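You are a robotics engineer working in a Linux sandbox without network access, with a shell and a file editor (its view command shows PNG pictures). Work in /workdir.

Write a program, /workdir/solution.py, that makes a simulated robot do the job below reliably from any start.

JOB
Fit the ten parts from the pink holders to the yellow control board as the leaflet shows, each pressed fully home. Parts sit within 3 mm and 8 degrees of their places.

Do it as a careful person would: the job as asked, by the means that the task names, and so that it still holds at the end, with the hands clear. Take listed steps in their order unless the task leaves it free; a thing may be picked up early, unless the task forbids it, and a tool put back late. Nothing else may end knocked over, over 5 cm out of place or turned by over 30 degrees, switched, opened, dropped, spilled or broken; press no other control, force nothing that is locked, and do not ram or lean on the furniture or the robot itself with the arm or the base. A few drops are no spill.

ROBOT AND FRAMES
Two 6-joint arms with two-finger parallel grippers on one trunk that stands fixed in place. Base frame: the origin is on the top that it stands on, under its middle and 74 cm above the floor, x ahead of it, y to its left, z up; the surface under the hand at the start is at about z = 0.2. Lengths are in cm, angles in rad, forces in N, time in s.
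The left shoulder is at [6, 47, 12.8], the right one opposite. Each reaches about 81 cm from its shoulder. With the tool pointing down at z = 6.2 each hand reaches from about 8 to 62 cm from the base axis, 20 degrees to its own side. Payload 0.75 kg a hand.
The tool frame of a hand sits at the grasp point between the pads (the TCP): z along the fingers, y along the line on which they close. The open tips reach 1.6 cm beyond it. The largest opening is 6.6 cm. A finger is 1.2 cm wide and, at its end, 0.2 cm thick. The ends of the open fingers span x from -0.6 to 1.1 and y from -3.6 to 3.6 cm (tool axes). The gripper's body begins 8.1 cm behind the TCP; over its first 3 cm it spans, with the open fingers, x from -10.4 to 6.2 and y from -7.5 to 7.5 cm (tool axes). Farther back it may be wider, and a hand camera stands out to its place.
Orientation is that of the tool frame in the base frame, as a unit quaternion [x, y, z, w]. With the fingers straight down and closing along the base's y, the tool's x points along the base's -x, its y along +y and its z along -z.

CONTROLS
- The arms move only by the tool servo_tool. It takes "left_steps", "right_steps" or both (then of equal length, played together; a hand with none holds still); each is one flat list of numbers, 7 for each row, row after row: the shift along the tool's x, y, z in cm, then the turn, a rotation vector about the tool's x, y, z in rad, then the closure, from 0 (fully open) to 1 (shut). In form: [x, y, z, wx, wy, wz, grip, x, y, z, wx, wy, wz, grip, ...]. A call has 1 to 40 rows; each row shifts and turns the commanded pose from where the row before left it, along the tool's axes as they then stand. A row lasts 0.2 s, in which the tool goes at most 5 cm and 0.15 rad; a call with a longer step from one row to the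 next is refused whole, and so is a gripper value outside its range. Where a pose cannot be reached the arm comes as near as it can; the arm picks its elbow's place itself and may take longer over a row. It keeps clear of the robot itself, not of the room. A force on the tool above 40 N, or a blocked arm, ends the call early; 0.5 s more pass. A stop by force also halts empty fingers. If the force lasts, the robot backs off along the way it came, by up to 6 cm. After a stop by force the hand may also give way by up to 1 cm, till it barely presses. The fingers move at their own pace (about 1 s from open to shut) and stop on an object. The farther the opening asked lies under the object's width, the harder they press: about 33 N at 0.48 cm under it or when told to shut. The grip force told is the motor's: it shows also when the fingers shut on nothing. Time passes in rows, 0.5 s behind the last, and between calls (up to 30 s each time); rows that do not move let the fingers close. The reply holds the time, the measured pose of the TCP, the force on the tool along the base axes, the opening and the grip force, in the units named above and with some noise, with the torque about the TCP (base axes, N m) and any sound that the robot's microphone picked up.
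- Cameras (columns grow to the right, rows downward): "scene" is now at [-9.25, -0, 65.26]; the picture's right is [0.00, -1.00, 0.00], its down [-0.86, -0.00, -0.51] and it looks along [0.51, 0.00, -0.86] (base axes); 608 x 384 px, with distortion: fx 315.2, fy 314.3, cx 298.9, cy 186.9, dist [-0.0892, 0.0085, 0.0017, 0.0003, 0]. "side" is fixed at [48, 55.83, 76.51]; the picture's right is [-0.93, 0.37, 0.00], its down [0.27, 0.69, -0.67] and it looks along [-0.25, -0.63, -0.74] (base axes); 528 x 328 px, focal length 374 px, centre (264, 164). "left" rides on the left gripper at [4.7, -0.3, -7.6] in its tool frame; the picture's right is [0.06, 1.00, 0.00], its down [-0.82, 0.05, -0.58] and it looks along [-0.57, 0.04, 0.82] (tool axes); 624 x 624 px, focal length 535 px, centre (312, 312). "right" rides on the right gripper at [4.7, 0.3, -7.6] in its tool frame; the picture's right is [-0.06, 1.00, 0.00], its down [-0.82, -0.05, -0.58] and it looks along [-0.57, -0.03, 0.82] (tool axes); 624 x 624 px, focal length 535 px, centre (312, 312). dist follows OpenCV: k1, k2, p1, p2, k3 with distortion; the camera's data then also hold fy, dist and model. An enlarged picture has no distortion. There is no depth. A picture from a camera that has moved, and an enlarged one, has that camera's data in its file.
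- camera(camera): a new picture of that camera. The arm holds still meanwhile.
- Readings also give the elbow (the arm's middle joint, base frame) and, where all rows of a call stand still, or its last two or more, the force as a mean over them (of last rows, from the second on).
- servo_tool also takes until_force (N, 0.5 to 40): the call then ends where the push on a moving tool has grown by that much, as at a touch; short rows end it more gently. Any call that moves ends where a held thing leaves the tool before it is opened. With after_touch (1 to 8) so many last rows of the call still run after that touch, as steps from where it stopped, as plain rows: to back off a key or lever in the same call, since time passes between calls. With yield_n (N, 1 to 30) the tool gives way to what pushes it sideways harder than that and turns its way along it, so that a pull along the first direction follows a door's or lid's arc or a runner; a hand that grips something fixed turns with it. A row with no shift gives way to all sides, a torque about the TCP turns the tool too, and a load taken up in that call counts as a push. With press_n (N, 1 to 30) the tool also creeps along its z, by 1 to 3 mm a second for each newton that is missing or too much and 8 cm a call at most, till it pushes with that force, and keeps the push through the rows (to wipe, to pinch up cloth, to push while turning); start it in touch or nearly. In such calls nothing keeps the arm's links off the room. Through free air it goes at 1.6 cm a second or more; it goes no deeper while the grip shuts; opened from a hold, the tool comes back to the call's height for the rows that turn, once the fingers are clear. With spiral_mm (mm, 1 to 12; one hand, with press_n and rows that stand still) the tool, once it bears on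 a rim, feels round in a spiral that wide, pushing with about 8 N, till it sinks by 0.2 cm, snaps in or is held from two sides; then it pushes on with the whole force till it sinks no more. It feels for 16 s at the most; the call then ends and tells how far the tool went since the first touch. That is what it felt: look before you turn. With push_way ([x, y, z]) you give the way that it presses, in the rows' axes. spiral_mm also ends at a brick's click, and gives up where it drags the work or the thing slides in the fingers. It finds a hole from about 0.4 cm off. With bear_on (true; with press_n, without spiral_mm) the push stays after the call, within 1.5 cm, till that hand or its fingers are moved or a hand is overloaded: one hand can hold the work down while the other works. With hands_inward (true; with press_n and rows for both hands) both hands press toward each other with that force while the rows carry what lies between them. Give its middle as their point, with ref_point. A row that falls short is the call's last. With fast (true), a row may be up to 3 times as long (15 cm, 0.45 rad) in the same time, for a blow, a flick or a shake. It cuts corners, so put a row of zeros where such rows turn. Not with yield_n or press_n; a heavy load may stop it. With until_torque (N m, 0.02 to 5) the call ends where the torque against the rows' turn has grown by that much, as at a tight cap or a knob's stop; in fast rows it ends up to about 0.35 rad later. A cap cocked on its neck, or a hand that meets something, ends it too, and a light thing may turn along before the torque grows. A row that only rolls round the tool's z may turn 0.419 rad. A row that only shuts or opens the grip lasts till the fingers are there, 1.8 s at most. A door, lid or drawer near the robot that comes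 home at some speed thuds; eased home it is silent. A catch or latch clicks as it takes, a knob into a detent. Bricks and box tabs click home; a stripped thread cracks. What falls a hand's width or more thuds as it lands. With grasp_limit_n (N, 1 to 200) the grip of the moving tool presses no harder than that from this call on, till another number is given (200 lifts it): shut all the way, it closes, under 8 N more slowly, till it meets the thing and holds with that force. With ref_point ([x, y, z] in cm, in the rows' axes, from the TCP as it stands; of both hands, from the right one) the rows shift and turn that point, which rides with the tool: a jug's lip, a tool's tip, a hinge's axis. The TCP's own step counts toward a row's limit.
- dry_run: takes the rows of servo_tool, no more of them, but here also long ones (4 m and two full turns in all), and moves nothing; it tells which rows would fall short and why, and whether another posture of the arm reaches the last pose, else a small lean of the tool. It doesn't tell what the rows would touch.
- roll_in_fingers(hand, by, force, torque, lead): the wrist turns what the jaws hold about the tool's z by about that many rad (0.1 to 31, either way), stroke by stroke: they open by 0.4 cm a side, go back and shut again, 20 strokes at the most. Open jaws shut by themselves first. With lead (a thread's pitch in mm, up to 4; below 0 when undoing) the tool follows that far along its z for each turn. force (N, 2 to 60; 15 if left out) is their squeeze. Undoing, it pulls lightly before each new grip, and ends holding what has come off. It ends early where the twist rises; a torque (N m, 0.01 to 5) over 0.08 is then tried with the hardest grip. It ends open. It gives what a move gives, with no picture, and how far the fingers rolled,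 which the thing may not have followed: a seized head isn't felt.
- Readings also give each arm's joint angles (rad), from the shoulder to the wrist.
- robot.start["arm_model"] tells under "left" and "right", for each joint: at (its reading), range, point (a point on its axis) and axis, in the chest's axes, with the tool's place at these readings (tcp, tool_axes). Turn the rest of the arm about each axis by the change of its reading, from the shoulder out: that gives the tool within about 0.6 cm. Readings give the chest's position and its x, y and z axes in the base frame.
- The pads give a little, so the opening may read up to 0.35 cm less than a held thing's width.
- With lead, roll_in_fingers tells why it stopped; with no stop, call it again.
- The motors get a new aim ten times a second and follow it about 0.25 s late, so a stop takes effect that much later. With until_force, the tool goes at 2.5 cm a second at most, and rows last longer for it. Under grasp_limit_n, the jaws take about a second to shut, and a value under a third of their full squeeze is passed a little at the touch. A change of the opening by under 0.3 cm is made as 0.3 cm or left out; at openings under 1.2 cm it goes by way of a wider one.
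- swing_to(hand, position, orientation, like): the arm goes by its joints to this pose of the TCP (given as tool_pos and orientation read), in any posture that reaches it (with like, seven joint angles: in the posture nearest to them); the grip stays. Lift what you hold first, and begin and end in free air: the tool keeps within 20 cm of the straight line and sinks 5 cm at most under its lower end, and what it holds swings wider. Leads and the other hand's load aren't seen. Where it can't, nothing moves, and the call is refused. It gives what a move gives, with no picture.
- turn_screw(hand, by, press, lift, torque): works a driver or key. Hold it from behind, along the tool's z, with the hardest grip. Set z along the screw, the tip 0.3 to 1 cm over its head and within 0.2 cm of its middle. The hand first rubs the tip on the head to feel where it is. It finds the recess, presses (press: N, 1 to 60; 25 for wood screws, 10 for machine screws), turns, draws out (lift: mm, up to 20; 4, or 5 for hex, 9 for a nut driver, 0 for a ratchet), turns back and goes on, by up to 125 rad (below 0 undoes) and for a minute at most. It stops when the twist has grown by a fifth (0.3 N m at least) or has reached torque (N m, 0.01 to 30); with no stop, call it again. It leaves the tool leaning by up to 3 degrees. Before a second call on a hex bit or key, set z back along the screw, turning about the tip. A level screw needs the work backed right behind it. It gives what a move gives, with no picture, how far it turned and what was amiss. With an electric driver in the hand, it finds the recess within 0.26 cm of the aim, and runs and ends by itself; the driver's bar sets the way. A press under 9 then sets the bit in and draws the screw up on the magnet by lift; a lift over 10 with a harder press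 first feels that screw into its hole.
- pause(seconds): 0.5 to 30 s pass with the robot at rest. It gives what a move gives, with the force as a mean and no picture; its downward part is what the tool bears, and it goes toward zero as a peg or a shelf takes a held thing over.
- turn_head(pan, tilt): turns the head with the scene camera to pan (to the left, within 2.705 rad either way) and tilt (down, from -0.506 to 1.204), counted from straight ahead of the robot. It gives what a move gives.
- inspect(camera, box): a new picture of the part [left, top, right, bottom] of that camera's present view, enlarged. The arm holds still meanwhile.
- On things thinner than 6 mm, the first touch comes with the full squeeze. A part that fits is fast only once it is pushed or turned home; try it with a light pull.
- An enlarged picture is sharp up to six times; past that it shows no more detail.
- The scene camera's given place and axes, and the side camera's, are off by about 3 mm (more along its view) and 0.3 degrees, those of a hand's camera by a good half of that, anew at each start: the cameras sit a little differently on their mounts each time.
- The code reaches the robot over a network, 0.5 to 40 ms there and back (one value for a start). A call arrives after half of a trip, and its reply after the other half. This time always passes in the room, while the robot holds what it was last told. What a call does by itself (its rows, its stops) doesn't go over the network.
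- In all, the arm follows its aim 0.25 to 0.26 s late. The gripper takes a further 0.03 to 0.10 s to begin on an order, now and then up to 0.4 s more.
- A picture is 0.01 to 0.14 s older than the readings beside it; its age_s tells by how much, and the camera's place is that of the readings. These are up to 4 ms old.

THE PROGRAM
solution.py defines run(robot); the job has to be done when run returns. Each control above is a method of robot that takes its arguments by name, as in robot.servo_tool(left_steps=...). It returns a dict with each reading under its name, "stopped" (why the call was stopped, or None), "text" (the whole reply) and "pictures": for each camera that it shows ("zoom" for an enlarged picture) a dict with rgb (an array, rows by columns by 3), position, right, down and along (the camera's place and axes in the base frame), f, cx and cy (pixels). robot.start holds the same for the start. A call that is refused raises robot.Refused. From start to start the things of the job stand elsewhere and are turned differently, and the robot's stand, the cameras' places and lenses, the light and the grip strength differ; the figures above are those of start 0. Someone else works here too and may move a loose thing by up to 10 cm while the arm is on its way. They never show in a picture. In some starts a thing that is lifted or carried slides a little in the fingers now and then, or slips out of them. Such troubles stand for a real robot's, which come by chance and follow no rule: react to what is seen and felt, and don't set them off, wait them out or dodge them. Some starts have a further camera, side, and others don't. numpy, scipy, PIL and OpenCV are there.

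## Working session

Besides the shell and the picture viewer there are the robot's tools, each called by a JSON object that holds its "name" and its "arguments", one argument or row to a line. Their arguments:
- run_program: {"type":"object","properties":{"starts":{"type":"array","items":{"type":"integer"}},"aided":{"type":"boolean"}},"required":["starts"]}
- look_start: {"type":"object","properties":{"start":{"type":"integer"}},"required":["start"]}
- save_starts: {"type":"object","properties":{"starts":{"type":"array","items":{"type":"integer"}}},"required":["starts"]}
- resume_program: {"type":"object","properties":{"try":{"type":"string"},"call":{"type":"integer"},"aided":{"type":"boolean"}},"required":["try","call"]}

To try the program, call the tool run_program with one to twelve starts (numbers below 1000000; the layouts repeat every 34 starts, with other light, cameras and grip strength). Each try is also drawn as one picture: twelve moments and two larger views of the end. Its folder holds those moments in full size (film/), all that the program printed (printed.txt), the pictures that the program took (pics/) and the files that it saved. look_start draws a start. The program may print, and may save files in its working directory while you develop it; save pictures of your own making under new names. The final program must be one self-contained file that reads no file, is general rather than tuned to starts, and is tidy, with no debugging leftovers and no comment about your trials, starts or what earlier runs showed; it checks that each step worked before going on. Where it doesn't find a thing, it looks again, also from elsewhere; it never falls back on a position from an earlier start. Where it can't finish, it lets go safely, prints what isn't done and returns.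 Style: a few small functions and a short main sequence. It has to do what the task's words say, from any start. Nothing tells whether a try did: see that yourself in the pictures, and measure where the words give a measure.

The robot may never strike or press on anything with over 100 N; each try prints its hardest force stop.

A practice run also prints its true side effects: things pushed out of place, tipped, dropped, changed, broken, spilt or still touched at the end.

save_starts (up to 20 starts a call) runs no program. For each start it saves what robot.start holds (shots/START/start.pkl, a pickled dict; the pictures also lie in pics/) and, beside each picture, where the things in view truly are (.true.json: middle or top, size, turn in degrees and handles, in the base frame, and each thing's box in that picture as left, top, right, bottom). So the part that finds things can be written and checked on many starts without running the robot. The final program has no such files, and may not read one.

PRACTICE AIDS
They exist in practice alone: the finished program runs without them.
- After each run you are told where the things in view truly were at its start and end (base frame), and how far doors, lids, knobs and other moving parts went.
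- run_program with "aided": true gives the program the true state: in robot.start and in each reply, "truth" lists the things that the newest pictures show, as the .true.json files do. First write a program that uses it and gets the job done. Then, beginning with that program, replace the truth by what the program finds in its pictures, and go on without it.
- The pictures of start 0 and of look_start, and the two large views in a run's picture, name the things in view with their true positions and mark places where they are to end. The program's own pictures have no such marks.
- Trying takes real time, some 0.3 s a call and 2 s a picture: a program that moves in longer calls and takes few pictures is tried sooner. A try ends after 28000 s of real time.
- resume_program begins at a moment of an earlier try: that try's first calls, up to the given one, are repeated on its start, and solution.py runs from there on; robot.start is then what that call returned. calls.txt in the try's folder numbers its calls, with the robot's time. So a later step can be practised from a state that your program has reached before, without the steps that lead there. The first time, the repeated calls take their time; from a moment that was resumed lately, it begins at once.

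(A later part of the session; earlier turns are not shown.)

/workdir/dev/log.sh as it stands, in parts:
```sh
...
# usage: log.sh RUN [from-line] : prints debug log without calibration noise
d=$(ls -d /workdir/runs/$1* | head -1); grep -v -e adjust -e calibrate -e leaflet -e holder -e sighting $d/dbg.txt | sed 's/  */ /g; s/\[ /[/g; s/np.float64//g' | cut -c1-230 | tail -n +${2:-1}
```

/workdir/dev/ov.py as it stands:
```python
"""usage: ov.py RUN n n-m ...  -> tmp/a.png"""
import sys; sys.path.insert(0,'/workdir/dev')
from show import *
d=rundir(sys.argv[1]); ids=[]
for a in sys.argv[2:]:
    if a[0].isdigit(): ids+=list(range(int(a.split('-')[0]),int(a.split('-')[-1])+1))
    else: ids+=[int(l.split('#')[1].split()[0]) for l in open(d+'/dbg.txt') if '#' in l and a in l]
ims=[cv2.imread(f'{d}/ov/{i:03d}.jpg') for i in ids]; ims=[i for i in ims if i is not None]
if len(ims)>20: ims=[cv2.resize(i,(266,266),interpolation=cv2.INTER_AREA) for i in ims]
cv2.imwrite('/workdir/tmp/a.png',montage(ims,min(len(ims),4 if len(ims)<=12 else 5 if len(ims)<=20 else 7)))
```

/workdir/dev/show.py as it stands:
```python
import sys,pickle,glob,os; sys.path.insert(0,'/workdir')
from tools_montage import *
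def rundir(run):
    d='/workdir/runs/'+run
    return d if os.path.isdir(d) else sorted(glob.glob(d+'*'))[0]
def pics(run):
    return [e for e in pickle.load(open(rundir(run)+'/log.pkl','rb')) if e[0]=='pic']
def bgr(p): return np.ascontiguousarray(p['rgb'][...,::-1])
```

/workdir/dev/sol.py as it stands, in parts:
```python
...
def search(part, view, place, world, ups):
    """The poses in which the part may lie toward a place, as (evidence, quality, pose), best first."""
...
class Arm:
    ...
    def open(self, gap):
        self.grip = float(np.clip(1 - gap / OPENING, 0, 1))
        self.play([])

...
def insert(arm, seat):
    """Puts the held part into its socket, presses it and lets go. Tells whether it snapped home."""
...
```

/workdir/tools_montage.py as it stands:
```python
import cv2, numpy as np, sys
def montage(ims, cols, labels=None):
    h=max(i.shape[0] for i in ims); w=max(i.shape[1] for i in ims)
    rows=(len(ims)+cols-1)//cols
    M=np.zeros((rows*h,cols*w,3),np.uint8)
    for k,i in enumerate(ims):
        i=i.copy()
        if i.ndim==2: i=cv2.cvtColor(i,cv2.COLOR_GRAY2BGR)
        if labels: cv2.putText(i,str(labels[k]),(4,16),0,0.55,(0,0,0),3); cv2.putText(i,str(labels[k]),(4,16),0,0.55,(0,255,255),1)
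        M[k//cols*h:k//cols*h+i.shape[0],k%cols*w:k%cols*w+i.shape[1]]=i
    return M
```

{"name": "run_program", "arguments": {
  "starts": [0,1],
  "aided": true
}}

```text
start 0: the program ran to its end; ended at 2337 s after 1880 calls; force stops 0; side effects: none; picture: runs/028_start0/film.png
truly, at the start (base frame, cm): blue plug-in relay middle [16.7, 26.5, 1.5], turned 164.0 degrees; blue plug-in relay middle [41.0, 16.5, 1.5], turned 138.0 degrees; green controller card middle [30.3, -24.9, 3.2], turned -97.0 degrees; green blade fuse middle [39.9, 1.3, 0.6], turned -152.0 degrees; red blade fuse middle [38.0, -11.1, 0.6], turned 173.0 degrees; orange blade fuse middle [47.6, 20.1, 0.6], turned 26.0 degrees; green terminal plug middle [17.3, 19.0, 0.9], turned 148.0 degrees; grey terminal plug middle [36.4, 7.5, 0.9], turned -50.0 degrees; red display module middle [40.5, -28.4, 1.3], turned 128.0 degrees; black knob middle [32.9, -19.9, 2.8], turned 33.0 degrees; pink parts holder middle [24.9, -24.2, 1.4], turned -97.0 degrees; pink parts holder middle [28.5, 19.5, 1.1], turned -90.0 degrees; control board leaflet middle [54.9, -8.7, 13.4], turned -87.0 degrees; brass thumb nut middle [23.4, 32.2, 0.9], turned 90.0 degrees; ferrite bar middle [30.5, 41.0, 0.7], turned -94.0 degrees; copper secondary coil middle [21.6, 41.0, 1.2], turned -86.0 degrees
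truly, at the end (base frame, cm): blue plug-in relay middle [31.2, 0.2, 4.8], turned -90.0 degrees; blue plug-in relay middle [31.2, 5.8, 4.7], turned -90.0 degrees; green controller card middle [36.1, -23.9, 0.4], turned 174.0 degrees; green blade fuse middle [26.7, 5.8, 4.6], turned 90.0 degrees; red blade fuse middle [26.7, 0.2, 4.6], turned 90.0 degrees; orange blade fuse middle [26.8, -5.4, 4.6], turned 90.0 degrees; green terminal plug middle [22.6, 5.6, 4.2], turned -90.0 degrees; grey terminal plug middle [36.4, 7.5, 0.9], turned -50.0 degrees; red display module middle [22.5, -6.0, 4.0], turned -90.0 degrees; black knob middle [26.3, -10.8, 4.7], turned 90.0 degrees; brass thumb nut middle [23.4, 32.2, 0.9], turned 90.0 degrees; copper secondary coil middle [21.6, 41.0, 1.2], turned -86.0 degrees; ferrite bar middle [30.5, 41.0, 0.7], turned -94.0 degrees; pink parts holder middle [24.9, -24.4, 1.4], turned -98.0 degrees; pink parts holder middle [28.5, 19.5, 1.1], turned -90.0 degrees; transformer foot plate middle [23.0, 55.0, 4.2], turned -90.0 degrees
 the controller card down
While clearing the hands: no room to lay the controller card down
Setback: no way to get at the controller card
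While clearing the hands: no room to lay the controller card down
While clearing the hands: no room to lay the controller card down
While clearing the hands: no room to lay the controller card down
Setback: no way to get at the controller card
While clearing the hands: no room to lay the controller card down
While clearing the hands: no room to lay the controller card down
While clearing the hands: no room to lay the controller card down
Setback: no way to get at the controller card
While clearing the hands: no room to lay the controller card down
While clearing the hands: no room to lay the controller card down
While clearing the hands: no room to lay the controller card down
Setback: no way to get at the controller card
While clearing the hands: no room to lay the controller card down
While clearing the hands: no room to lay the controller card down
While clearing the hands: no room to lay the controller card down
Setback: no way to get at the controller card
While clearing the hands: no room to lay the controller card down
While clearing the hands: no room to lay the controller card down
While clearing the hands: no room to lay the controller card down
Setback: missed the grey plug
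Setback: missed the grey plug
Setback: missed the grey plug
Setback: missed the grey plug
Setback: missed the grey plug
Setback: missed the grey plug
Setback: missed the grey plug
Setback: missed the grey plug
Setback: missed the grey plug
Setback: lost sight of the grey plug
Setback: no way to get at the controller card
Setback: no way to get at the controller card
Setback: no way to get at the controller card
Setback: no way to get at the controller card
Setback: no way to get at the controller card
Setback: no way to get at the controller card
Setback: no way to get at the controller card
Setback: no way to get at the controller card
Setback: no way to get at the controller card
Setback: no way to get at the controller card
Setback: no way to get at the grey plug
Setback: no way to get at the grey plug
Setback: no way to get at the grey plug
Setback: no way to get at the grey plug
Setback: no way to get at the grey plug
Setback: no way to get at the grey plug
Setback: lost sight of the grey plug
Setback: no way to get at the grey plug
Setback: lost sight of the grey plug
Setback: missed the grey plug
Not done: controller card, grey plug

start 1: the program ran to its end; ended at 2697 s after 1946 calls; force stops 1, the hardest at 42 N; side effects: none; picture: runs/028_start1/film.png
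truly, at the start (base frame, cm): blue plug-in relay middle [48.1, 27.1, 1.5], turned -145.0 degrees; blue plug-in relay middle [46.9, -5.1, 1.5], turned -107.0 degrees; green controller card middle [41.2, -23.2, 3.2], turned -93.0 degrees; green blade fuse middle [42.1, 5.4, 0.6], turned 17.0 degrees; red blade fuse middle [47.1, 9.7, 0.6], turned -178.0 degrees; orange blade fuse middle [21.7, 13.5, 0.5], turned -115.0 degrees; green terminal plug middle [44.4, 19.8, 0.9], turned 136.0 degrees; grey terminal plug middle [19.3, 9.0, 1.1], turned 88.0 degrees; red display module middle [23.9, -18.3, 1.1], turned 109.0 degrees; black knob middle [28.1, -33.0, 1.0], turned -24.0 degrees; pink parts holder middle [33.5, 19.5, 1.1], turned -90.0 degrees; pink parts holder middle [35.8, -22.9, 1.4], turned -93.0 degrees; brass thumb nut middle [28.4, 32.2, 0.9], turned 90.0 degrees; ferrite bar middle [35.5, 41.0, 0.7], turned -94.0 degrees; copper secondary coil middle [26.6, 41.0, 1.2], turned -86.0 degrees; control board leaflet middle [62.5, -3.2, 13.4], turned -90.0 degrees
truly, at the end (base frame, cm): blue plug-in relay middle [36.2, 5.8, 4.8], turned -90.0 degrees; blue plug-in relay middle [14.7, 0.1, 1.8], turned 91.0 degrees; green controller card middle [36.3, -7.8, 5.1], turned -90.0 degrees; green blade fuse middle [31.7, 5.8, 4.6], turned -90.0 degrees; red blade fuse middle [31.8, 0.2, 4.6], turned -90.0 degrees; orange blade fuse middle [31.7, -5.4, 4.6], turned 90.0 degrees; green terminal plug middle [27.6, 5.6, 4.2], turned -90.0 degrees; grey terminal plug middle [27.5, 0.2, 4.2], turned -91.0 degrees; red display module middle [27.5, -6.0, 4.0], turned -90.0 degrees; black knob middle [31.4, -10.8, 4.7], turned -19.0 degrees; copper secondary coil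 middle [26.6, 41.0, 1.2], turned -85.0 degrees; brass thumb nut middle [28.4, 32.2, 0.9], turned 90.0 degrees; ferrite bar middle [35.5, 41.0, 0.7], turned -94.0 degrees; pink parts holder middle [35.6, -23.0, 1.4], turned -94.0 degrees; pink parts holder middle [33.5, 19.5, 1.1], turned -90.0 degrees; transformer foot plate middle [28.0, 55.0, 4.2], turned -90.0 degrees
Setback: the relay K1 has to be taken anew from the table
Setback: the relay K2 sits askew in the fingers
While clearing the hands: no clear way for the right arm
While clearing the hands: no clear way for the right arm
While clearing the hands: no clear way for the right arm
While clearing the hands: no room to lay the relay K2 down
While clearing the hands: no room to lay the relay K2 down
While clearing the hands: no room to lay the relay K2 down
Setback: the relay K2 sits askew in the fingers
Setback: the relay K2 has to be taken anew from the table
Setback: the relay K2 has to be taken anew from the table
Setback: the relay K2 has to be taken anew from the table
Setback: the relay K2 has to be taken anew from the table
Setback: the relay K2 has to be taken anew from the table
Setback: the relay K2 has to be taken anew from the table
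Setback: the relay K2 has to be taken anew from the table
Setback: the relay K2 has to be taken anew from the table
Setback: the controller card does not go in
Setback: missed the grey plug
Setback: missed the knob
Setback: the relay K2 has to be taken anew from the table
Setback: the relay K2 has to be taken anew from the table
Setback: the relay K2 has to be taken anew from the table
Setback: the relay K2 has to be taken anew from the table
Setback: the relay K2 has to be taken anew from the table
Setback: the relay K2 has to be taken anew from the table
Setback: the relay K2 has to be taken anew from the table
Setback: the relay K2 has to be taken anew from the table
Setback: the relay K2 has to be taken anew from the table
Setback: the relay K2 has to be taken anew from the table
Not done: relay K2
```

```bash
cd /workdir && grep -n -e SETBACK -e CRASH -e " CK part" -e "PUT DOWN" -e SLID runs/028_start0/dbg.txt | cut -c1-150 | head -60; tail -1 runs/028_start0/dbg.txt; du -sh runs/028*; df -h . | tail -1
```

```text
87:[95 105s 129r] CK part0_95 call 95
165:[177 216s 247r] CK part1_177 call 177
358:[329 380s 441r] CK part2_329 call 329
368:[340 407s 461r] SETBACK lost sight of the orange fuse
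376:[350 415s 471r] CK part2_350 call 350
454:[429 509s 571r] CK part3_429 call 429
468:[446 544s 600r] SETBACK the relay K1 has to be taken anew from the table
469:[447 546s 601r] PUT DOWN relay K1 [11.92 -0.41  2.3 ] [ 0.    0.1  -0.99] [-0. -1.  0.]
482:[465 560s 625r] CK part3_465 call 465
488:[471 589s 645r] SETBACK the relay K1 is not where it seemed to be
500:[482 597s 661r] CK part3_482 call 482
596:[565 704s 769r] SLID 8.76 5.95 [ 0.41 -0.02 -0.05  0.    0.13  0.  ]
731:[675 797s 878r] CK part4_675 call 675
859:[786 944s 1022r] CK part5_786 call 786
1148:[982 1116s 1222r] SETBACK the controller card does not go in
1149:[983 1118s 1223r] SETBACK while clearing no room to lay the controller card down
1150:[984 1119s 1225r] SETBACK while clearing no room to lay the controller card down
1151:[985 1120s 1226r] SETBACK while clearing no room to lay the controller card down
1169:[1002 1124s 1248r] CK part5_1002 call 1002
1173:[1005 1136s 1254r] SETBACK the controller card is not where it seemed to be
1174:[1006 1140s 1256r] SETBACK while clearing no room to lay the controller card down
1175:[1007 1141s 1256r] SETBACK while clearing no room to lay the controller card down
1176:[1008 1142s 1257r] SETBACK while clearing no room to lay the controller card down
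1193:[1024 1145s 1274r] CK part5_1024 call 1024
1200:[1029 1161s 1283r] SETBACK no way to get at the controller card
1201:[1030 1164s 1285r] SETBACK while clearing no room to lay the controller card down
1202:[1031 1165s 1285r] SETBACK while clearing no room to lay the controller card down
1203:[1032 1167s 1286r] SETBACK while clearing no room to lay the controller card down
1215:[1043 1169s 1298r] CK part5_1043 call 1043
1222:[1048 1183s 1307r] SETBACK no way to get at the controller card
1223:[1049 1185s 1308r] SETBACK while clearing no room to lay the controller card down
1224:[1050 1187s 1309r] SETBACK while clearing no room to lay the controller card down
1225:[1051 1188s 1310r] SETBACK while clearing no room to lay the controller card down
1236:[1061 1190s 1319r] CK part5_1061 call 1061
1243:[1066 1204s 1328r] SETBACK no way to get at the controller card
1244:[1067 1206s 1329r] SETBACK while clearing no room to lay the controller card down
1245:[1068 1208s 1330r] SETBACK while clearing no room to lay the controller card down
1246:[1069 1209s 1331r] SETBACK while clearing no room to lay the controller card down
1256:[1078 1211s 1339r] CK part5_1078 call 1078
1263:[1083 1224s 1347r] SETBACK no way to get at the controller card
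1264:[1084 1226s 1348r] SETBACK while clearing no room to lay the controller card down
1265:[1085 1228s 1349r] SETBACK while clearing no room to lay the controller card down
1266:[1086 1229s 1349r] SETBACK while clearing no room to lay the controller card down
1275:[1094 1231s 1357r] CK part5_1094 call 1094
1282:[1099 1243s 1365r] SETBACK no way to get at the controller card
1283:[1100 1246s 1366r] SETBACK while clearing no room to lay the controller card down
1284:[1101 1247s 1367r] SETBACK while clearing no room to lay the controller card down
1285:[1102 1249s 1368r] SETBACK while clearing no room to lay the controller card down
1293:[1109 1251s 1374r] CK part5_1109 call 1109
1300:[1114 1263s 1383r] SETBACK no way to get at the controller card
1301:[1115 1265s 1384r] SETBACK while clearing no room to lay the controller card down
1302:[1116 1267s 1385r] SETBACK while clearing no room to lay the controller card down
1303:[1117 1268s 1386r] SETBACK while clearing no room to lay the controller card down
1311:[1124 1270s 1393r] CK part5_1124 call 1124
1318:[1129 1282s 1402r] SETBACK no way to get at the controller card
1319:[1130 1284s 1403r] SETBACK while clearing no room to lay the controller card down
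1320:[1131 1286s 1404r] SETBACK while clearing no room to lay the controller card down
1321:[1132 1287s 1405r] SETBACK while clearing no room to lay the controller card down
1327:[1137 1290s 1408r] CK part5_1137 call 1137
1334:[1142 1300s 1416r] SETBACK no way to get at the controller card
[1876 2328s 2373r] SETBACK missed the grey plug
993M	runs/028_start0
875M	runs/028_start1
/dev/vda        252G  5.5G   76G   7% /
```

View /workdir/runs/028_start0/film.png

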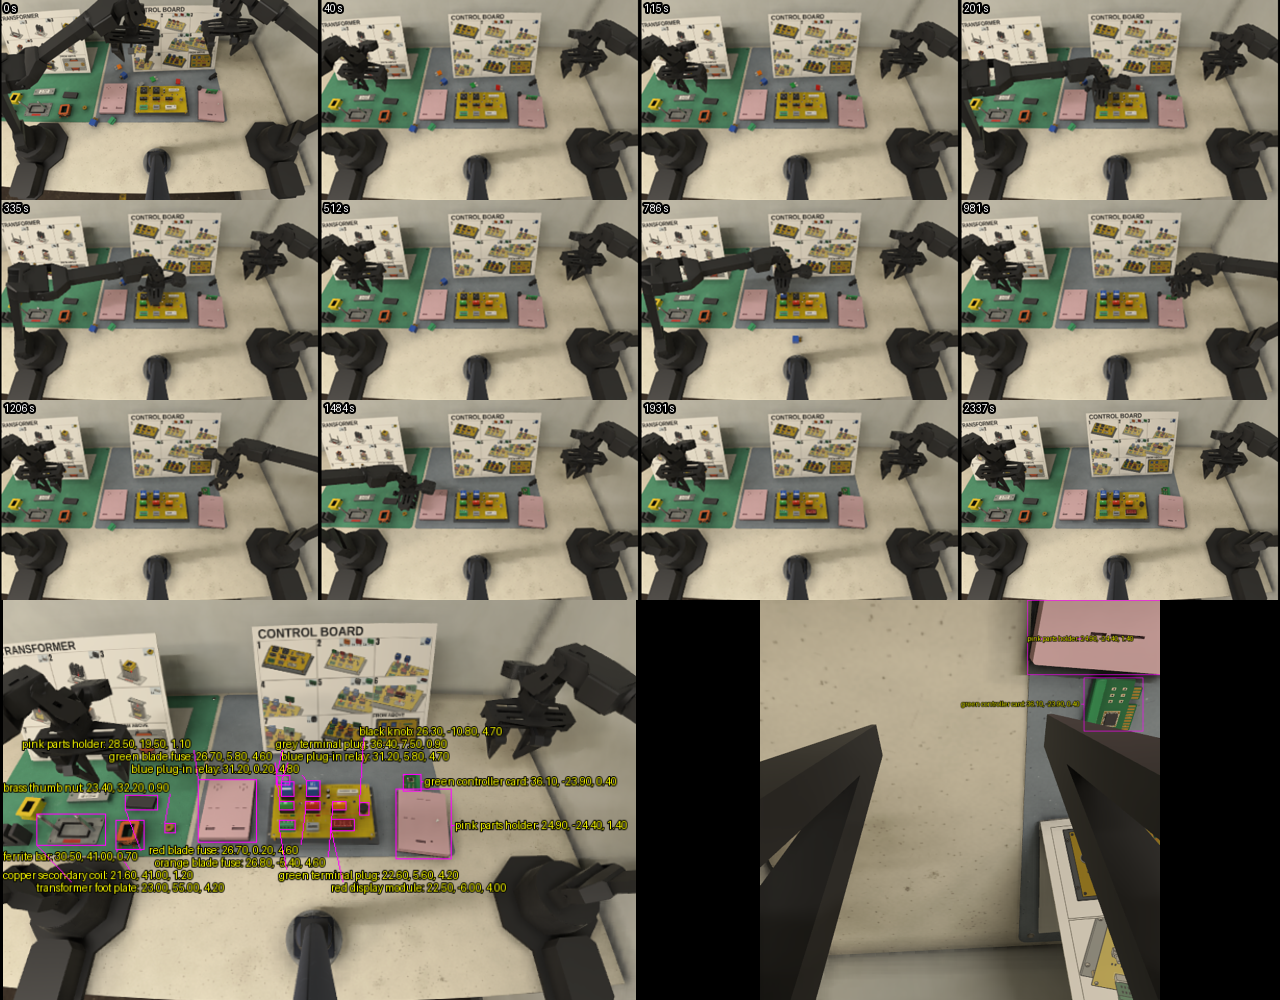

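```bash
cd /workdir && awk 'NR>=859 && NR<=1148' runs/028_start0/dbg.txt | grep -v -e sighting -e " held " -e "track" | sed 's/  */ /g; s/\[ /[/g; s/np.float64//g' | cut -c1-170 | awk 'NR<25 || /DIVE/'; awk 'NR>=859 && NR<=900' runs/028_start0/dbg.txt | grep -e track -e held | sed 's/  */ /g' | cut -c1-200 | head -20
```

```text
[786 944s 1022r] CK part5_786 call 786
[786 944s 1022r] plans [('right', 0.7)]
[789 955s 1032r] #347 examine controller card 0.30 [8.39 8.23 3.13 2.5 0.89] true [30.3, -24.9, 3.2] err [0.19 -0.06 0. ] yaw -2 tilt 1/0
[791 966s 1039r] plans [('right', 0.6)]
[791 966s 1039r] pick right 0.64 0.58 2.00 [0. 0.01 -1. ] [0. -0.26 2.9 ]
[802 985s 1051r] grasp [0.04 -0. -0.03 0. -0. -0. ]
[803 986s 1052r] gap 0.35 0.58
[807 991s 1058r] CK hover5 call 807
[808 991s 1059r] seat 0.45 [-0.11 -0.09 -0.02] off [0.29 -0.11 2.78] [-1.12 0.03 0.25]
[810 993s 1061r] seat 0.43 [-0.08 -0.06 -0.02] off [0.25 0.15 1.91] [1.12 -0.04 -0.01]
[812 995s 1064r] seat 0.50 [-0.11 -0.07 -0.03] off [0.12 -0.54 0.93] [-1.25 -0.09 -0.16]
[814 996s 1066r] seat 0.47 [-0.09 -0.06 -0.01] off [0.08 -0.68 0.23] [-0.51 0.24 -0.1 ]
[816 998s 1067r] seat 0.50 [-0.09 -0.07 -0.01] off [-0.06 -0.82 0.26] [-0.82 0.52 -0.17]
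[818 998s 1069r] seat 0.47 [-0.07 -0.07 -0.02] off [0.04 -0.57 0.29] [-0.11 0.34 -0.14]
[820 1000s 1071r] seat 0.47 [-0.11 -0.06 -0.03] off [0.04 -0.55 0.2 ] [0.16 0.09 -0.13]
[820 1000s 1071r] DIVE [0. -0.55] 1 [0.04 -0.02 -0.16] -0.20 [1.6, 2.0, 7.3]
[822 1002s 1073r] seat 0.43 [-0.1 -0.06 -0.03] off [-0.01 -0.38 0.6 ] [-0.69 0.64 -0.15]
[824 1003s 1075r] seat 0.43 [-0.1 -0.05 -0.04] off [0.13 -0.13 0.43] [0.84 0.26 -0.13]
[826 1005s 1077r] seat 0.43 [-0.09 -0.07 -0.02] off [-0.08 -0.28 0.48] [-0.64 0.33 -0.12]
[828 1006s 1079r] seat 0.39 [-0.09 -0.06 -0.04] off [0.01 -0.13 0.02] [-1.12 0.17 -0.4 ]
[830 1008s 1081r] seat 0.39 [-0.11 -0.05 -0.01] off [-0.11 -0.01 0.44] [-0.69 0.23 -0.34]
[832 1009s 1083r] seat 0.37 [-0.1 -0.05 -0.02] off [-0.08 0.05 0.1 ] [-0.32 -0.01 -0.31]
[834 1010s 1085r] seat 0.42 [-0.07 -0.02 0.02] off [-0.23 -0.19 0.47] [-0.94 0.42 -0.14]
[836 1012s 1086r] seat 0.37 [-0.12 -0.05 -0. ] off [-0.04 0.12 0.31] [-0.13 -0.2 0.04]
[846 1019s 1095r] DIVE [0. 0.] 5 [0.03 -0.02 0.06] 0.03 [2.8, 3.2, 8.8]
[852 1024s 1101r] DIVE [0. 0.] 0 [-0.03 0.03 -0.11] 0.04 [-0.4, 0.0, 10.2]
[878 1042s 1125r] DIVE [-0. 0.1] 5 [0.11 0.13 0.09] 0.01 [-1.2, -1.1, 3.9]
[900 1058s 1147r] DIVE [0. -0.1] 4 [0.04 -0.07 0.06] 0.02 [2.9, 2.5, 6.2]
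[926 1076s 1169r] DIVE [0.08 -0. ] 5 [0.02 -0.27 0.01] 0.02 [3.0, 2.7, 3.2]
[944 1088s 1186r] DIVE [-0.08 -0. ] 3 [0.07 -0.01 0.16] -0.01 [-1.4, -3.7, 11.9]
[954 1096s 1195r] DIVE [-0. 0.2] 1 [0.02 0.01 -0.03] -0.02 [3.7, 3.6, 4.0]
[972 1109s 1212r] DIVE [-0. -0.2] 3 [-0.04 0.04 0.13] 0.02 [1.4, 2.1, 3.8]
[982 1116s 1222r] DIVE [0. 0.] 1 [0.05 0.04 0.05] -0.00 [1.1, 0.7, 13.4]
[791 966s 1038r] #348 track controller card 0.81 [-5.34] true [30.3, -24.9, 3.2] err [ 0.23 0.11 -0.16] yaw -0 tilt 1/0
[791 966s 1038r] #349 track controller card 0.41 [-5.71] true [30.3, -24.9, 3.2] err [ 0.2 0.16 -0.24] yaw 0 tilt 2/0
[791 966s 1038r] #350 track controller card 0.78 [-5.71] true [30.3, -24.9, 3.2] err [ 0.23 0.11 -0.18] yaw -0 tilt 1/0
[797 980s 1048r] #351 track controller card 1.02 [-5.88] true [30.3, -24.9, 3.2] err [ 0.17 0.15 -0.09] yaw -0 tilt 2/0
[800 982s 1050r] #352 track controller card 0.94 [-6.06] true [30.3, -24.9, 3.2] err [ 0.19 0.22 -0.03] yaw -0 tilt 3/0
[806 989s 1056r] #353 track controller card 0.48 [-6.15] true [29.7, -25.7, 9.7] err [ 0.14 0.25 -0.01] yaw 1 tilt 4/2
[806 989s 1056r] held [ 0.13 -0.04 2.83] 0.35
[808 991s 1059r] #354 track controller card 0.52 [-6.15] true [31.7, -8.0, 8.5] err [ 0.22 0.23 -0.02] yaw 0 tilt 1/6
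[808 991s 1059r] held [ 0.14 -0.05 2.81] 0.35
[810 993s 1061r] #355 track controller card 0.41 [-6.15] true [31.7, -7.8, 7.7] err [ 0.19 0.24 -0.11] yaw 0 tilt 1/5
[810 993s 1061r] held [ 0.13 -0.05 2.81] 0.35
[812 995s 1064r] #356 track controller card 0.52 [-6.15] true [31.5, -8.4, 6.7] err [ 0.24 0.22 -0.08] yaw 1 tilt 1/6
[812 995s 1064r] held [ 0.13 -0.05 2.83] 0.35
[814 996s 1065r] #357 track controller card 0.53 [-6.15] true [31.5, -8.6, 6.0] err [ 0.24 0.26 -0.07] yaw 0 tilt 1/5
[814 996s 1066r] held [ 0.11 -0.05 2.83] 0.35
[816 998s 1067r] #358 track controller card 0.54 [-6.15] true [31.4, -8.7, 6.0] err [ 0.2 0.23 -0.04] yaw 0 tilt 1/5
[816 998s 1067r] held [ 0.11 -0.05 2.84] 0.35
[818 998s 1069r] #359 track controller card 0.55 [-6.15] true [31.5, -8.5, 6.1] err [ 0.22 0.25 -0.12] yaw 0 tilt 0/5
[818 998s 1069r] held [ 0.11 -0.05 2.84] 0.35
[820 1000s 1071r] #360 track controller card 0.53 [-6.15] true [31.5, -8.5, 6.0] err [ 0.17 0.27 -0.12] yaw 0 tilt 0/5
```

```bash
cd /workdir && cat dev/rec.py; python3 dev/ov.py 028_start0 351 352 353 354 360 372 375 376
```

```text
import sys; sys.path.insert(0,'/workdir/dev')
import dbg; dbg.SAVE=False
from show import *
from sol import *
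import sol
def load(run,n):
    r=pickle.load(open(f'{rundir(run)}/ov/{n:03d}.pkl','rb')); p=dict(r['picture'],rgb=cv2.imdecode(r['jpg'],1))
    v=View(p,r['pose'],r['gain'],[(Shape(s,2.0),t) for s,t in r['blockers']]); v.rgb=p['rgb']; v.picture=p; v.truth=r['truth']; v.arm=None; v.tool=r['tool']; v.joints=r['joints']
    return v,r
def ids(run,word):
    return [int(l.split('#')[1].split()[0]) for l in open(rundir(run)+'/dbg.txt') if '#' in l and word in l]
def overlay(view,things,S=400,gain=1.15,margin=.62,label=''):
    shape,T=things[0]; u=view.pixels(apply(T,shape.corners)); lo,hi=u.min(0),u.max(0)
    c=(lo+hi)/2; half=max((hi-lo).max()*margin,30)
    if half>330: c,half=view.size/2,max(view.size)/2
    k=S/2/half; M=np.array([[k,0,S/2-k*c[0]],[0,k,S/2-k*c[1]]])
    img=cv2.warpAffine(np.clip(view.image[...,::-1]*gain,0,255).astype('u1'),M,(S,S),flags=cv2.INTER_LINEAR)
    for (shape,T),col in zip(things,((255,0,255),(255,255,0),(0,255,255))):
        for p in view.pixels(apply(T,visible_edges(shape,T,view)[0]))@M[:,:2].T+M[:,2]: cv2.circle(img,tuple(np.round(p*8).astype(int)),5,col,-1,cv2.LINE_AA,3)
    cv2.putText(img,label,(3,14),0,.45,(0,0,0),3); cv2.putText(img,label,(3,14),0,.45,(0,255,255),1)
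    return img
def save(ims,cols=4,name='a'): cv2.imwrite(f'/workdir/tmp/{name}.png',montage(ims,min(cols,len(ims))))
```

View /workdir/tmp/a.png

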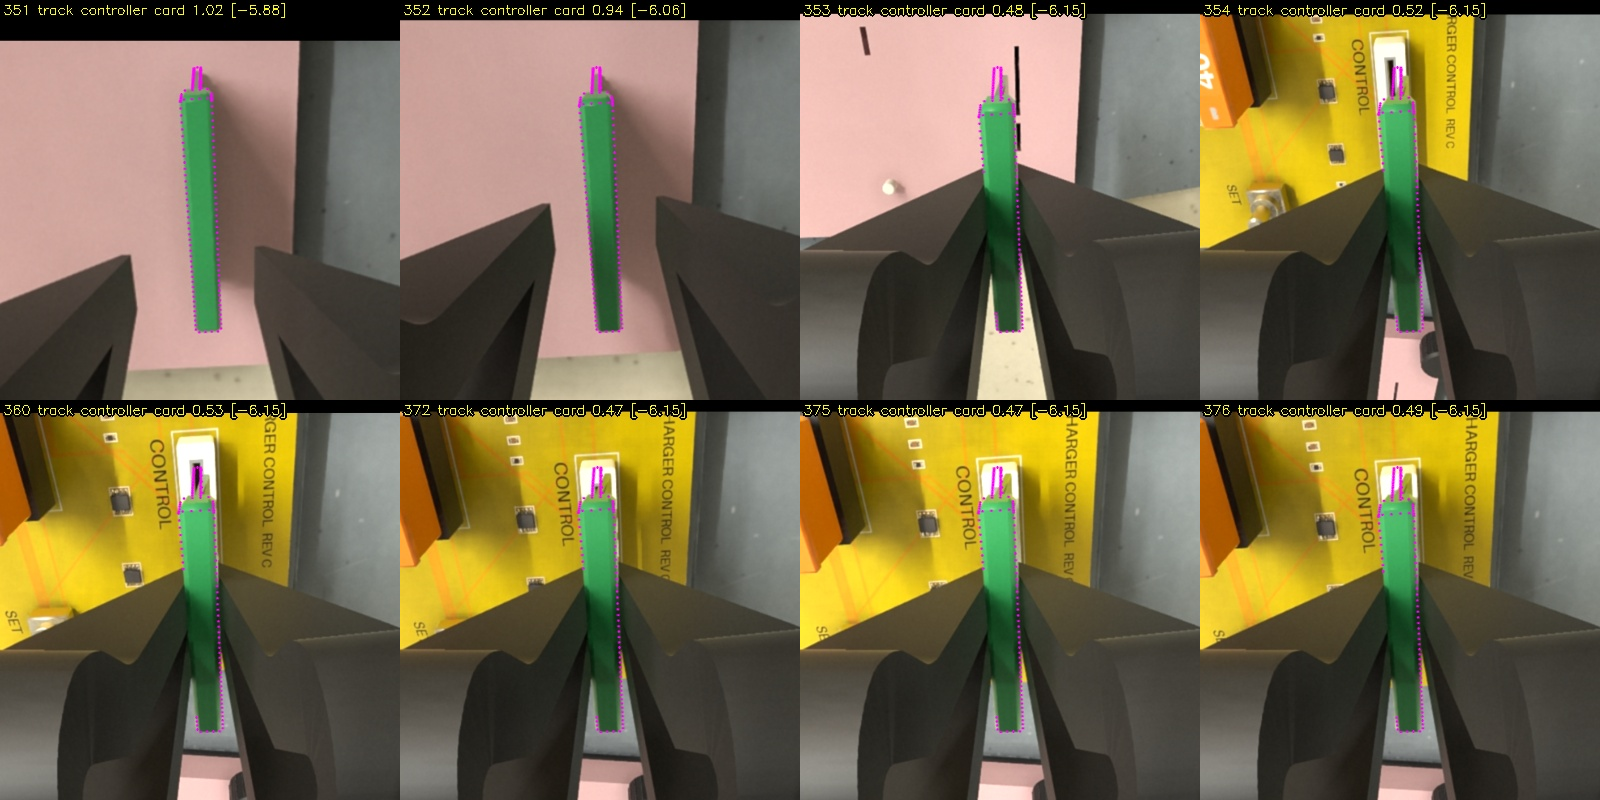

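```bash
cd /workdir && cat > dev/ins.py <<'EOF'
"""one line per insertion"""
import sys,re,glob
for pat in sys.argv[1:]:
  for d in sorted(glob.glob(f'/workdir/runs/{pat}*')):
    print('==',d.split('/')[-1]); cur=None; last=None; pick=''
    for l in open(d+'/dbg.txt'):
        l=re.sub(r' +',' ',l.replace('[ ','[')).strip(); call=l.split()[0][1:] if l else ''
        if ' track ' in l: last=l
        if '] pick ' in l: pick=l.split('] pick ')[1].split('[')[0]
        if '] meeting ' in l: pick+='> '+' '.join(l.split('] meeting ')[1].split()[:2])
        if 'CK hover' in l: cur=dict(call=call,dives=[],tilt=[],push=[],st=[])
        if cur is None: continue
        if '] DIVE ' in l:
            m=re.search(r'DIVE \[.*?\] (\d) \[.*?\] (\S+)',l); cur['dives'].append(m.group(2)+'/'+m.group(1)); 
            cur['name']=last.split(' track ')[1].split(' [')[0]; 
            if 'tilt' in last: cur['tilt'].append(last.split('tilt ')[1])
        if 'DIVE2' in l: cur['dives'].append('('+l.split()[-1]+')')
        if '] push ' in l and l.endswith(('True','False')): cur['push']=l.split('] push ')[1].split()[0]+l.split()[-1][0]
        if 'STANDING' in l: cur['st'].append(' '.join(l.split('STANDING ')[1].split('[')[0].split()[-2:])+':'+str(cur['push']))
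        if 'SETBACK' in l or 'CK part' in l:
            print(cur['call'],cur.get('name'),'|',pick,'|',' '.join(cur['dives']),'| tilt',' '.join(cur['tilt'][:3]),'|',cur['st'],l.split('SETBACK')[1] if 'SETBACK' in l else ''); cur=None
    if cur: print(cur['call'],cur.get('name'),'|',pick,'|',' '.join(cur['dives']),'| tilt',' '.join(cur['tilt'][:3]),'|',cur['st'])
EOF
python3 dev/ins.py 028
```

```text
== 028_start0
133 green fuse 0.32 | right 4.53 2.90 4.30 > 0.83 0.87 | 0.03/0 0.30/1 | tilt 1/0 1/1 | ['-0.05 0.54:36T'] 
214 red fuse 0.38 | right 2.76 2.90 4.30 > 1.07 0.87 | -0.11/1 0.10/4 (0.10) 0.09/1 (0.13) 0.09/1 (0.14) 0.10/4 (0.09) 0.40/0 | tilt 0/4 0/4 0/3 | ['-0.04 0.61:32T'] 
387 orange fuse 0.53 | left 2.37 2.90 4.30 > 0.96 0.87 | -0.17/0 0.05/1 (0.73) | tilt 0/3 0/3 | ['0.01 0.76:27T'] 
518 relay K1 0.41 | left 5.52 2.60 4.00 > 3.38 2.60 | 0.32/1 -0.12/4 0.03/5 -0.40/5 0.14/5 (0.20) | tilt 2/1 1/6 1/2 | ['0.01 0.21:36F', '0.01 0.44:28T'] 
712 relay K2 0.15 | right 2.65 2.60 4.00 > 1.44 2.60 | 0.10/0 -0.01/0 -0.01/4 0.18/2 (0.52) | tilt 1/2 0/2 1/2 | ['0.01 0.22:32T'] 
807 controller card 0.50 | right 0.64 0.58 2.00  | -0.20/1 0.03/5 0.04/0 0.01/5 0.02/4 0.02/5 -0.01/3 -0.02/1 0.02/3 -0.00/1 | tilt 0/5 0/5 1/5 | []  the controller card does not go in
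1191 green plug 0.37 | left 4.47 3.00 3.70 > 2.53 1.40 | -0.14/0 0.11/2 (0.18) | tilt 0/1 0/1 | ['0.13 0.60:27T'] 
1527 display 0.72 | right 5.58 2.11 3.50 > 2.02 4.60 | 0.09/0 0.12/3 (0.32) | tilt 0/2 0/1 | ['-0.05 0.69:27T'] 
1595 knob 0.63 | right 0.17 2.01 3.40  | -0.14/1 0.46/1 | tilt 1/1 0/1 | ['0.03 0.55:32T'] 
== 028_start1
133 green fuse 0.64 | left 8.47 3.39 4.80 > 3.57 2.90 | -0.29/0 0.31/0 | tilt 0/1 0/1 | ['-0.01 0.41:36T'] 
208 red fuse 0.51 | left 3.05 2.90 4.30 > 1.09 0.87 | 0.05/0 0.08/2 (0.10) 0.31/2 | tilt 1/2 0/2 1/1 | ['-0.01 0.57:32T'] 
305 orange fuse 0.55 | left 2.24 2.90 4.30 > 0.84 0.87 | -0.11/1 0.39/1 | tilt 1/3 1/2 | ['0.04 0.58:36F', '0.00 0.88:35F'] 
442 relay K1 0.13 | right 2.61 2.60 4.00 > 1.59 2.60 | 0.10/0 0.31/0 | tilt 0/3 0/3 | ['-0.09 0.26:32T'] 
892 controller card 0.41 | right 0.63 0.58 2.00  | -0.09/0 -0.13/5 -0.16/2 -0.14/2 -0.12/2 -0.13/0 -0.10/1 -0.13/5 -0.09/3 -0.10/3 | tilt 0/4 0/6 1/6 | []  the controller card does not go in
1107 controller card 0.49 | right 5.87 5.00 6.40 > 3.39 0.58 | -0.19/0 0.13/1 (0.40) | tilt 0/1 1/1 | ['0.79 0.12:22T', '0.25 0.13:35F'] 
1206 green plug 0.33 | left 3.24 3.00 4.40 > 1.59 1.40 | -0.12/3 0.15/0 (0.29) | tilt 0/2 1/2 | ['0.06 0.51:27T'] 
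1340 grey plug 0.49 | left 3.65 2.25 3.60 > 2.01 1.40 | -0.20/3 0.12/3 (0.31) | tilt 0/1 0/1 | ['0.11 0.80:27T'] 
1417 display 0.79 | right 1.41 4.60 6.00  | 0.21/0 0.06/4 (0.07) 0.09/3 (0.48) | tilt 0/1 1/2 0/2 | ['0.06 0.63:36F', '-0.05 0.84:20T'] 
1588 knob 0.57 | left 4.40 2.01 3.40 > 2.04 2.01 | -0.11/2 0.62/3 | tilt 0/2 1/0 | ['0.01 0.61:27T'] 
```

```bash
cd /workdir && cat > dev/l.sh <<'EOF'
#!/bin/bash
# usage: l.sh RUN fromcall tocall [grep -v pattern]
d=$(ls -d /workdir/runs/$1* | head -1); awk -v a=$2 -v b=$3 '{c=substr($1,2)+0; if (substr($1,1,1)!="[" ) {if(p) print} else if (c>=a && c<=b) {p=1; print} else p=0}' $d/dbg.txt | grep -v -e adjust -e calibrate -e leaflet -e '] holder' -e sighting -e "${4:-zzzz}" | sed 's/  */ /g; s/\[ /[/g; s/np.float64//g; s/^\[\([0-9]*\) [^]]*\]/\1/' | cut -c1-${W:-170}
EOF
chmod +x dev/l.sh; grep -n "missed the grey" runs/028_start0/dbg.txt | head -3; dev/l.sh 028_start0 1215 1290
```

```text
1439:[1249 1448s 1558r] SETBACK missed the grey plug
1463:[1279 1489s 1596r] SETBACK missed the grey plug
1483:[1306 1527s 1628r] SETBACK missed the grey plug
1216 #545 track green plug 0.35 [-43.8] true [22.5, 5.6, 4.8] err [0.48 0.08 -0.1 ] yaw -0 tilt 0/1
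1216 held [0.3 -0.03 2.25] 1.28
1216 seat 0.24 [0.14 0.03 -0.07] off [-0.01 -0.03 -0.18] [-0.07 -0.06 -0.27]
1216 DIVE2 0.18
1217 push 17 [-1.7, -4.1, 13.7] [22.9 5.7 3.42] False
1218 push 22 [-2.2, -6.1, 17.7] [22.89 5.71 3.27] False
1219 REPLY right None ['heard: snap']
1219 push 27 [-1.7, -6.4, 22.4] [22.91 5.71 2.92] True
1220 push 27 [-2.7, -10.1, 22.2] [22.91 5.68 2.82]
1224 #546 STANDING green plug 0.13 0.60 [0. 0. 0.13 0. 0. -0. ]
1235 stock {'controller card': (36.4, -23.6, 0.5), 'display': (40.9, -28.1, 1.2), 'knob': (33.2, -19.6, 2.8), 'grey plug': (27.0, 26.4, 0.9)} [] 4
1235 CK part7_1235 call 1235
1235 plans [('left', 3.8)]
1238 #552 examine grey plug 0.32 [6.48 6.37 6.2 5.39 5.3 ] true [36.4, 7.5, 0.9] err [-9.66 19.72 0.93] yaw 25 tilt 129/90
1240 #553 track grey plug 0.23 [-1.68] true [36.4, 7.5, 0.9] err [-10.31 19.13 0.17] yaw -130 tilt 39/90
1240 #554 track grey plug 0.19 [-1.6] true [36.4, 7.5, 0.9] err [-10.13 19.59 -0.01] yaw -129 tilt 40/90
1240 #555 track grey plug 0.19 [-1.6] true [36.4, 7.5, 0.9] err [-10.6 19.37 -0.24] yaw -131 tilt 42/90
1240 plans [('left', 8.2)]
1240 pick left 8.23 2.25 3.60 [0.66 0. -0.75] [-0.7 0. 2.02]
1244 #556 track grey plug 0.22 [-3.43] true [36.4, 7.5, 0.9] err [-10.18 19.67 0.29] yaw -130 tilt 41/90
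1246 #557 track grey plug 0.21 [-4.86] true [36.4, 7.5, 0.9] err [-9.85 19.74 0.5 ] yaw -129 tilt 42/90
1247 grasp [-0.07 -0.07 0.01 -0. 0. -0.01]
1248 gap 0.00 2.25
1249 SETBACK missed the grey plug
1263 stock {'controller card': (36.4, -23.6, 0.5), 'display': (40.9, -28.1, 1.2), 'knob': (33.2, -19.6, 2.8), 'grey plug': (27.0, 26.4, 0.9)} [] 4
1263 CK part7_1263 call 1263
1263 plans [('left', 3.8)]
1266 #564 examine grey plug 0.31 [6.26 6. 5.93 5.85 5.8 ] true [36.4, 7.5, 0.9] err [-9.97 19.83 1.07] yaw 23 tilt 126/90
1268 #565 track grey plug 0.24 [-2.86] true [36.4, 7.5, 0.9] err [-10.83 19.15 0.26] yaw -130 tilt 41/90
1268 #566 track grey plug 0.26 [-3.31] true [36.4, 7.5, 0.9] err [-10.43 19.79 0.37] yaw -129 tilt 46/90
1268 #567 track grey plug 0.20 [-3.31] true [36.4, 7.5, 0.9] err [-10.66 19.25 0.09] yaw -130 tilt 42/90
1268 plans [('left', 8.2)]
1268 pick left 8.23 2.25 3.60 [0.67 0. -0.74] [-0.73 0. 2.02]
1273 #568 track grey plug 0.13 [-4.91] true [36.4, 7.5, 0.9] err [-9.88 19.66 0.36] yaw -130 tilt 43/90
1276 #569 track grey plug 0.21 [-5.76] true [36.4, 7.5, 0.9] err [-9.55 19.58 0.35] yaw -130 tilt 44/90
1277 grasp [-0.08 0.06 0.05 0. 0. 0. ]
1278 gap 0.00 2.25
1279 SETBACK missed the grey plug
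1289 stock {'controller card': (36.4, -23.6, 0.5), 'display': (40.9, -28.1, 1.2), 'knob': (33.2, -19.6, 2.8), 'grey plug': (27.0, 26.4, 0.9)} [] 4
1289 CK part7_1289 call 1289
1289 plans [('left', 3.8)]
```

```bash
cd /workdir && python3 - <<'EOF'
import sys; sys.path.insert(0,'dev')
from show import *
d=rundir('028_start0')
ims=[cv2.imread(f'{d}/ov/{i:03d}.jpg') for i in (552,553,556)]
c=cv2.imread(f'{d}/ov/chart0095.jpg'); c2=cv2.imread(f'{d}/ov/chart1235.jpg'); print(c.shape)
top=np.hstack(ims); bot=np.hstack([c,c2]); bot=np.pad(bot,((0,0),(0,top.shape[1]-bot.shape[1]),(0,0)))
cv2.imwrite('tmp/a.png',np.vstack([top,bot]))
EOF
grep -e "sighting grey" runs/028_start0/dbg.txt | head -8 | sed 's/  */ /g' | cut -c1-200
```

```text
(354, 576, 3)
[43 6s 55r] #29 sighting grey plug 3.81 0.32 [25.33 26.5 1.2 ] true [36.4, 7.5, 0.9] err [-10.47 18.89 0. ] yaw -133 tilt 88/90
[44 6s 57r] #30 sighting grey plug 0.02 0.00 [5. 1.5 1.2] true [36.4, 7.5, 0.9] err [-30.96 -7.85 2.23] yaw 152 tilt 90/90
[45 6s 59r] #31 sighting grey plug 2.05 0.09 [61.17 34.67 1.2 ] true [36.4, 7.5, 0.9] err [24.97 27.76 -0.02] yaw -137 tilt 95/90
[46 6s 60r] #32 sighting grey plug 9.23 0.53 [36.5 7. 1.2] true [36.4, 7.5, 0.9] err [ 0.19 0.16 -0.01] yaw 0 tilt 91/90
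[47 6s 62r] #33 sighting grey plug 4.27 0.37 [28. 26.5 1.2] true [36.4, 7.5, 0.9] err [-9.41 18.89 0. ] yaw -130 tilt 88/90
[173 216s 241r] #88 sighting grey plug 9.35 0.53 [36.5 6.67 1.2 ] true [36.4, 7.5, 0.9] err [ 0.19 0.16 -0.01] yaw 0 tilt 91/90
[425 509s 566r] #193 sighting grey plug 2.36 0.11 [61.17 36. 1.2 ] true [36.4, 7.5, 0.9] err [24.74 28.95 -0.04] yaw -134 tilt 98/90
[463 560s 622r] #209 sighting grey plug -0.83 -0.04 [ 39. -29. 1.2] true [36.4, 7.5, 0.9] err [ 2.84 -35.75 0.56] yaw -43 tilt 172/90
```

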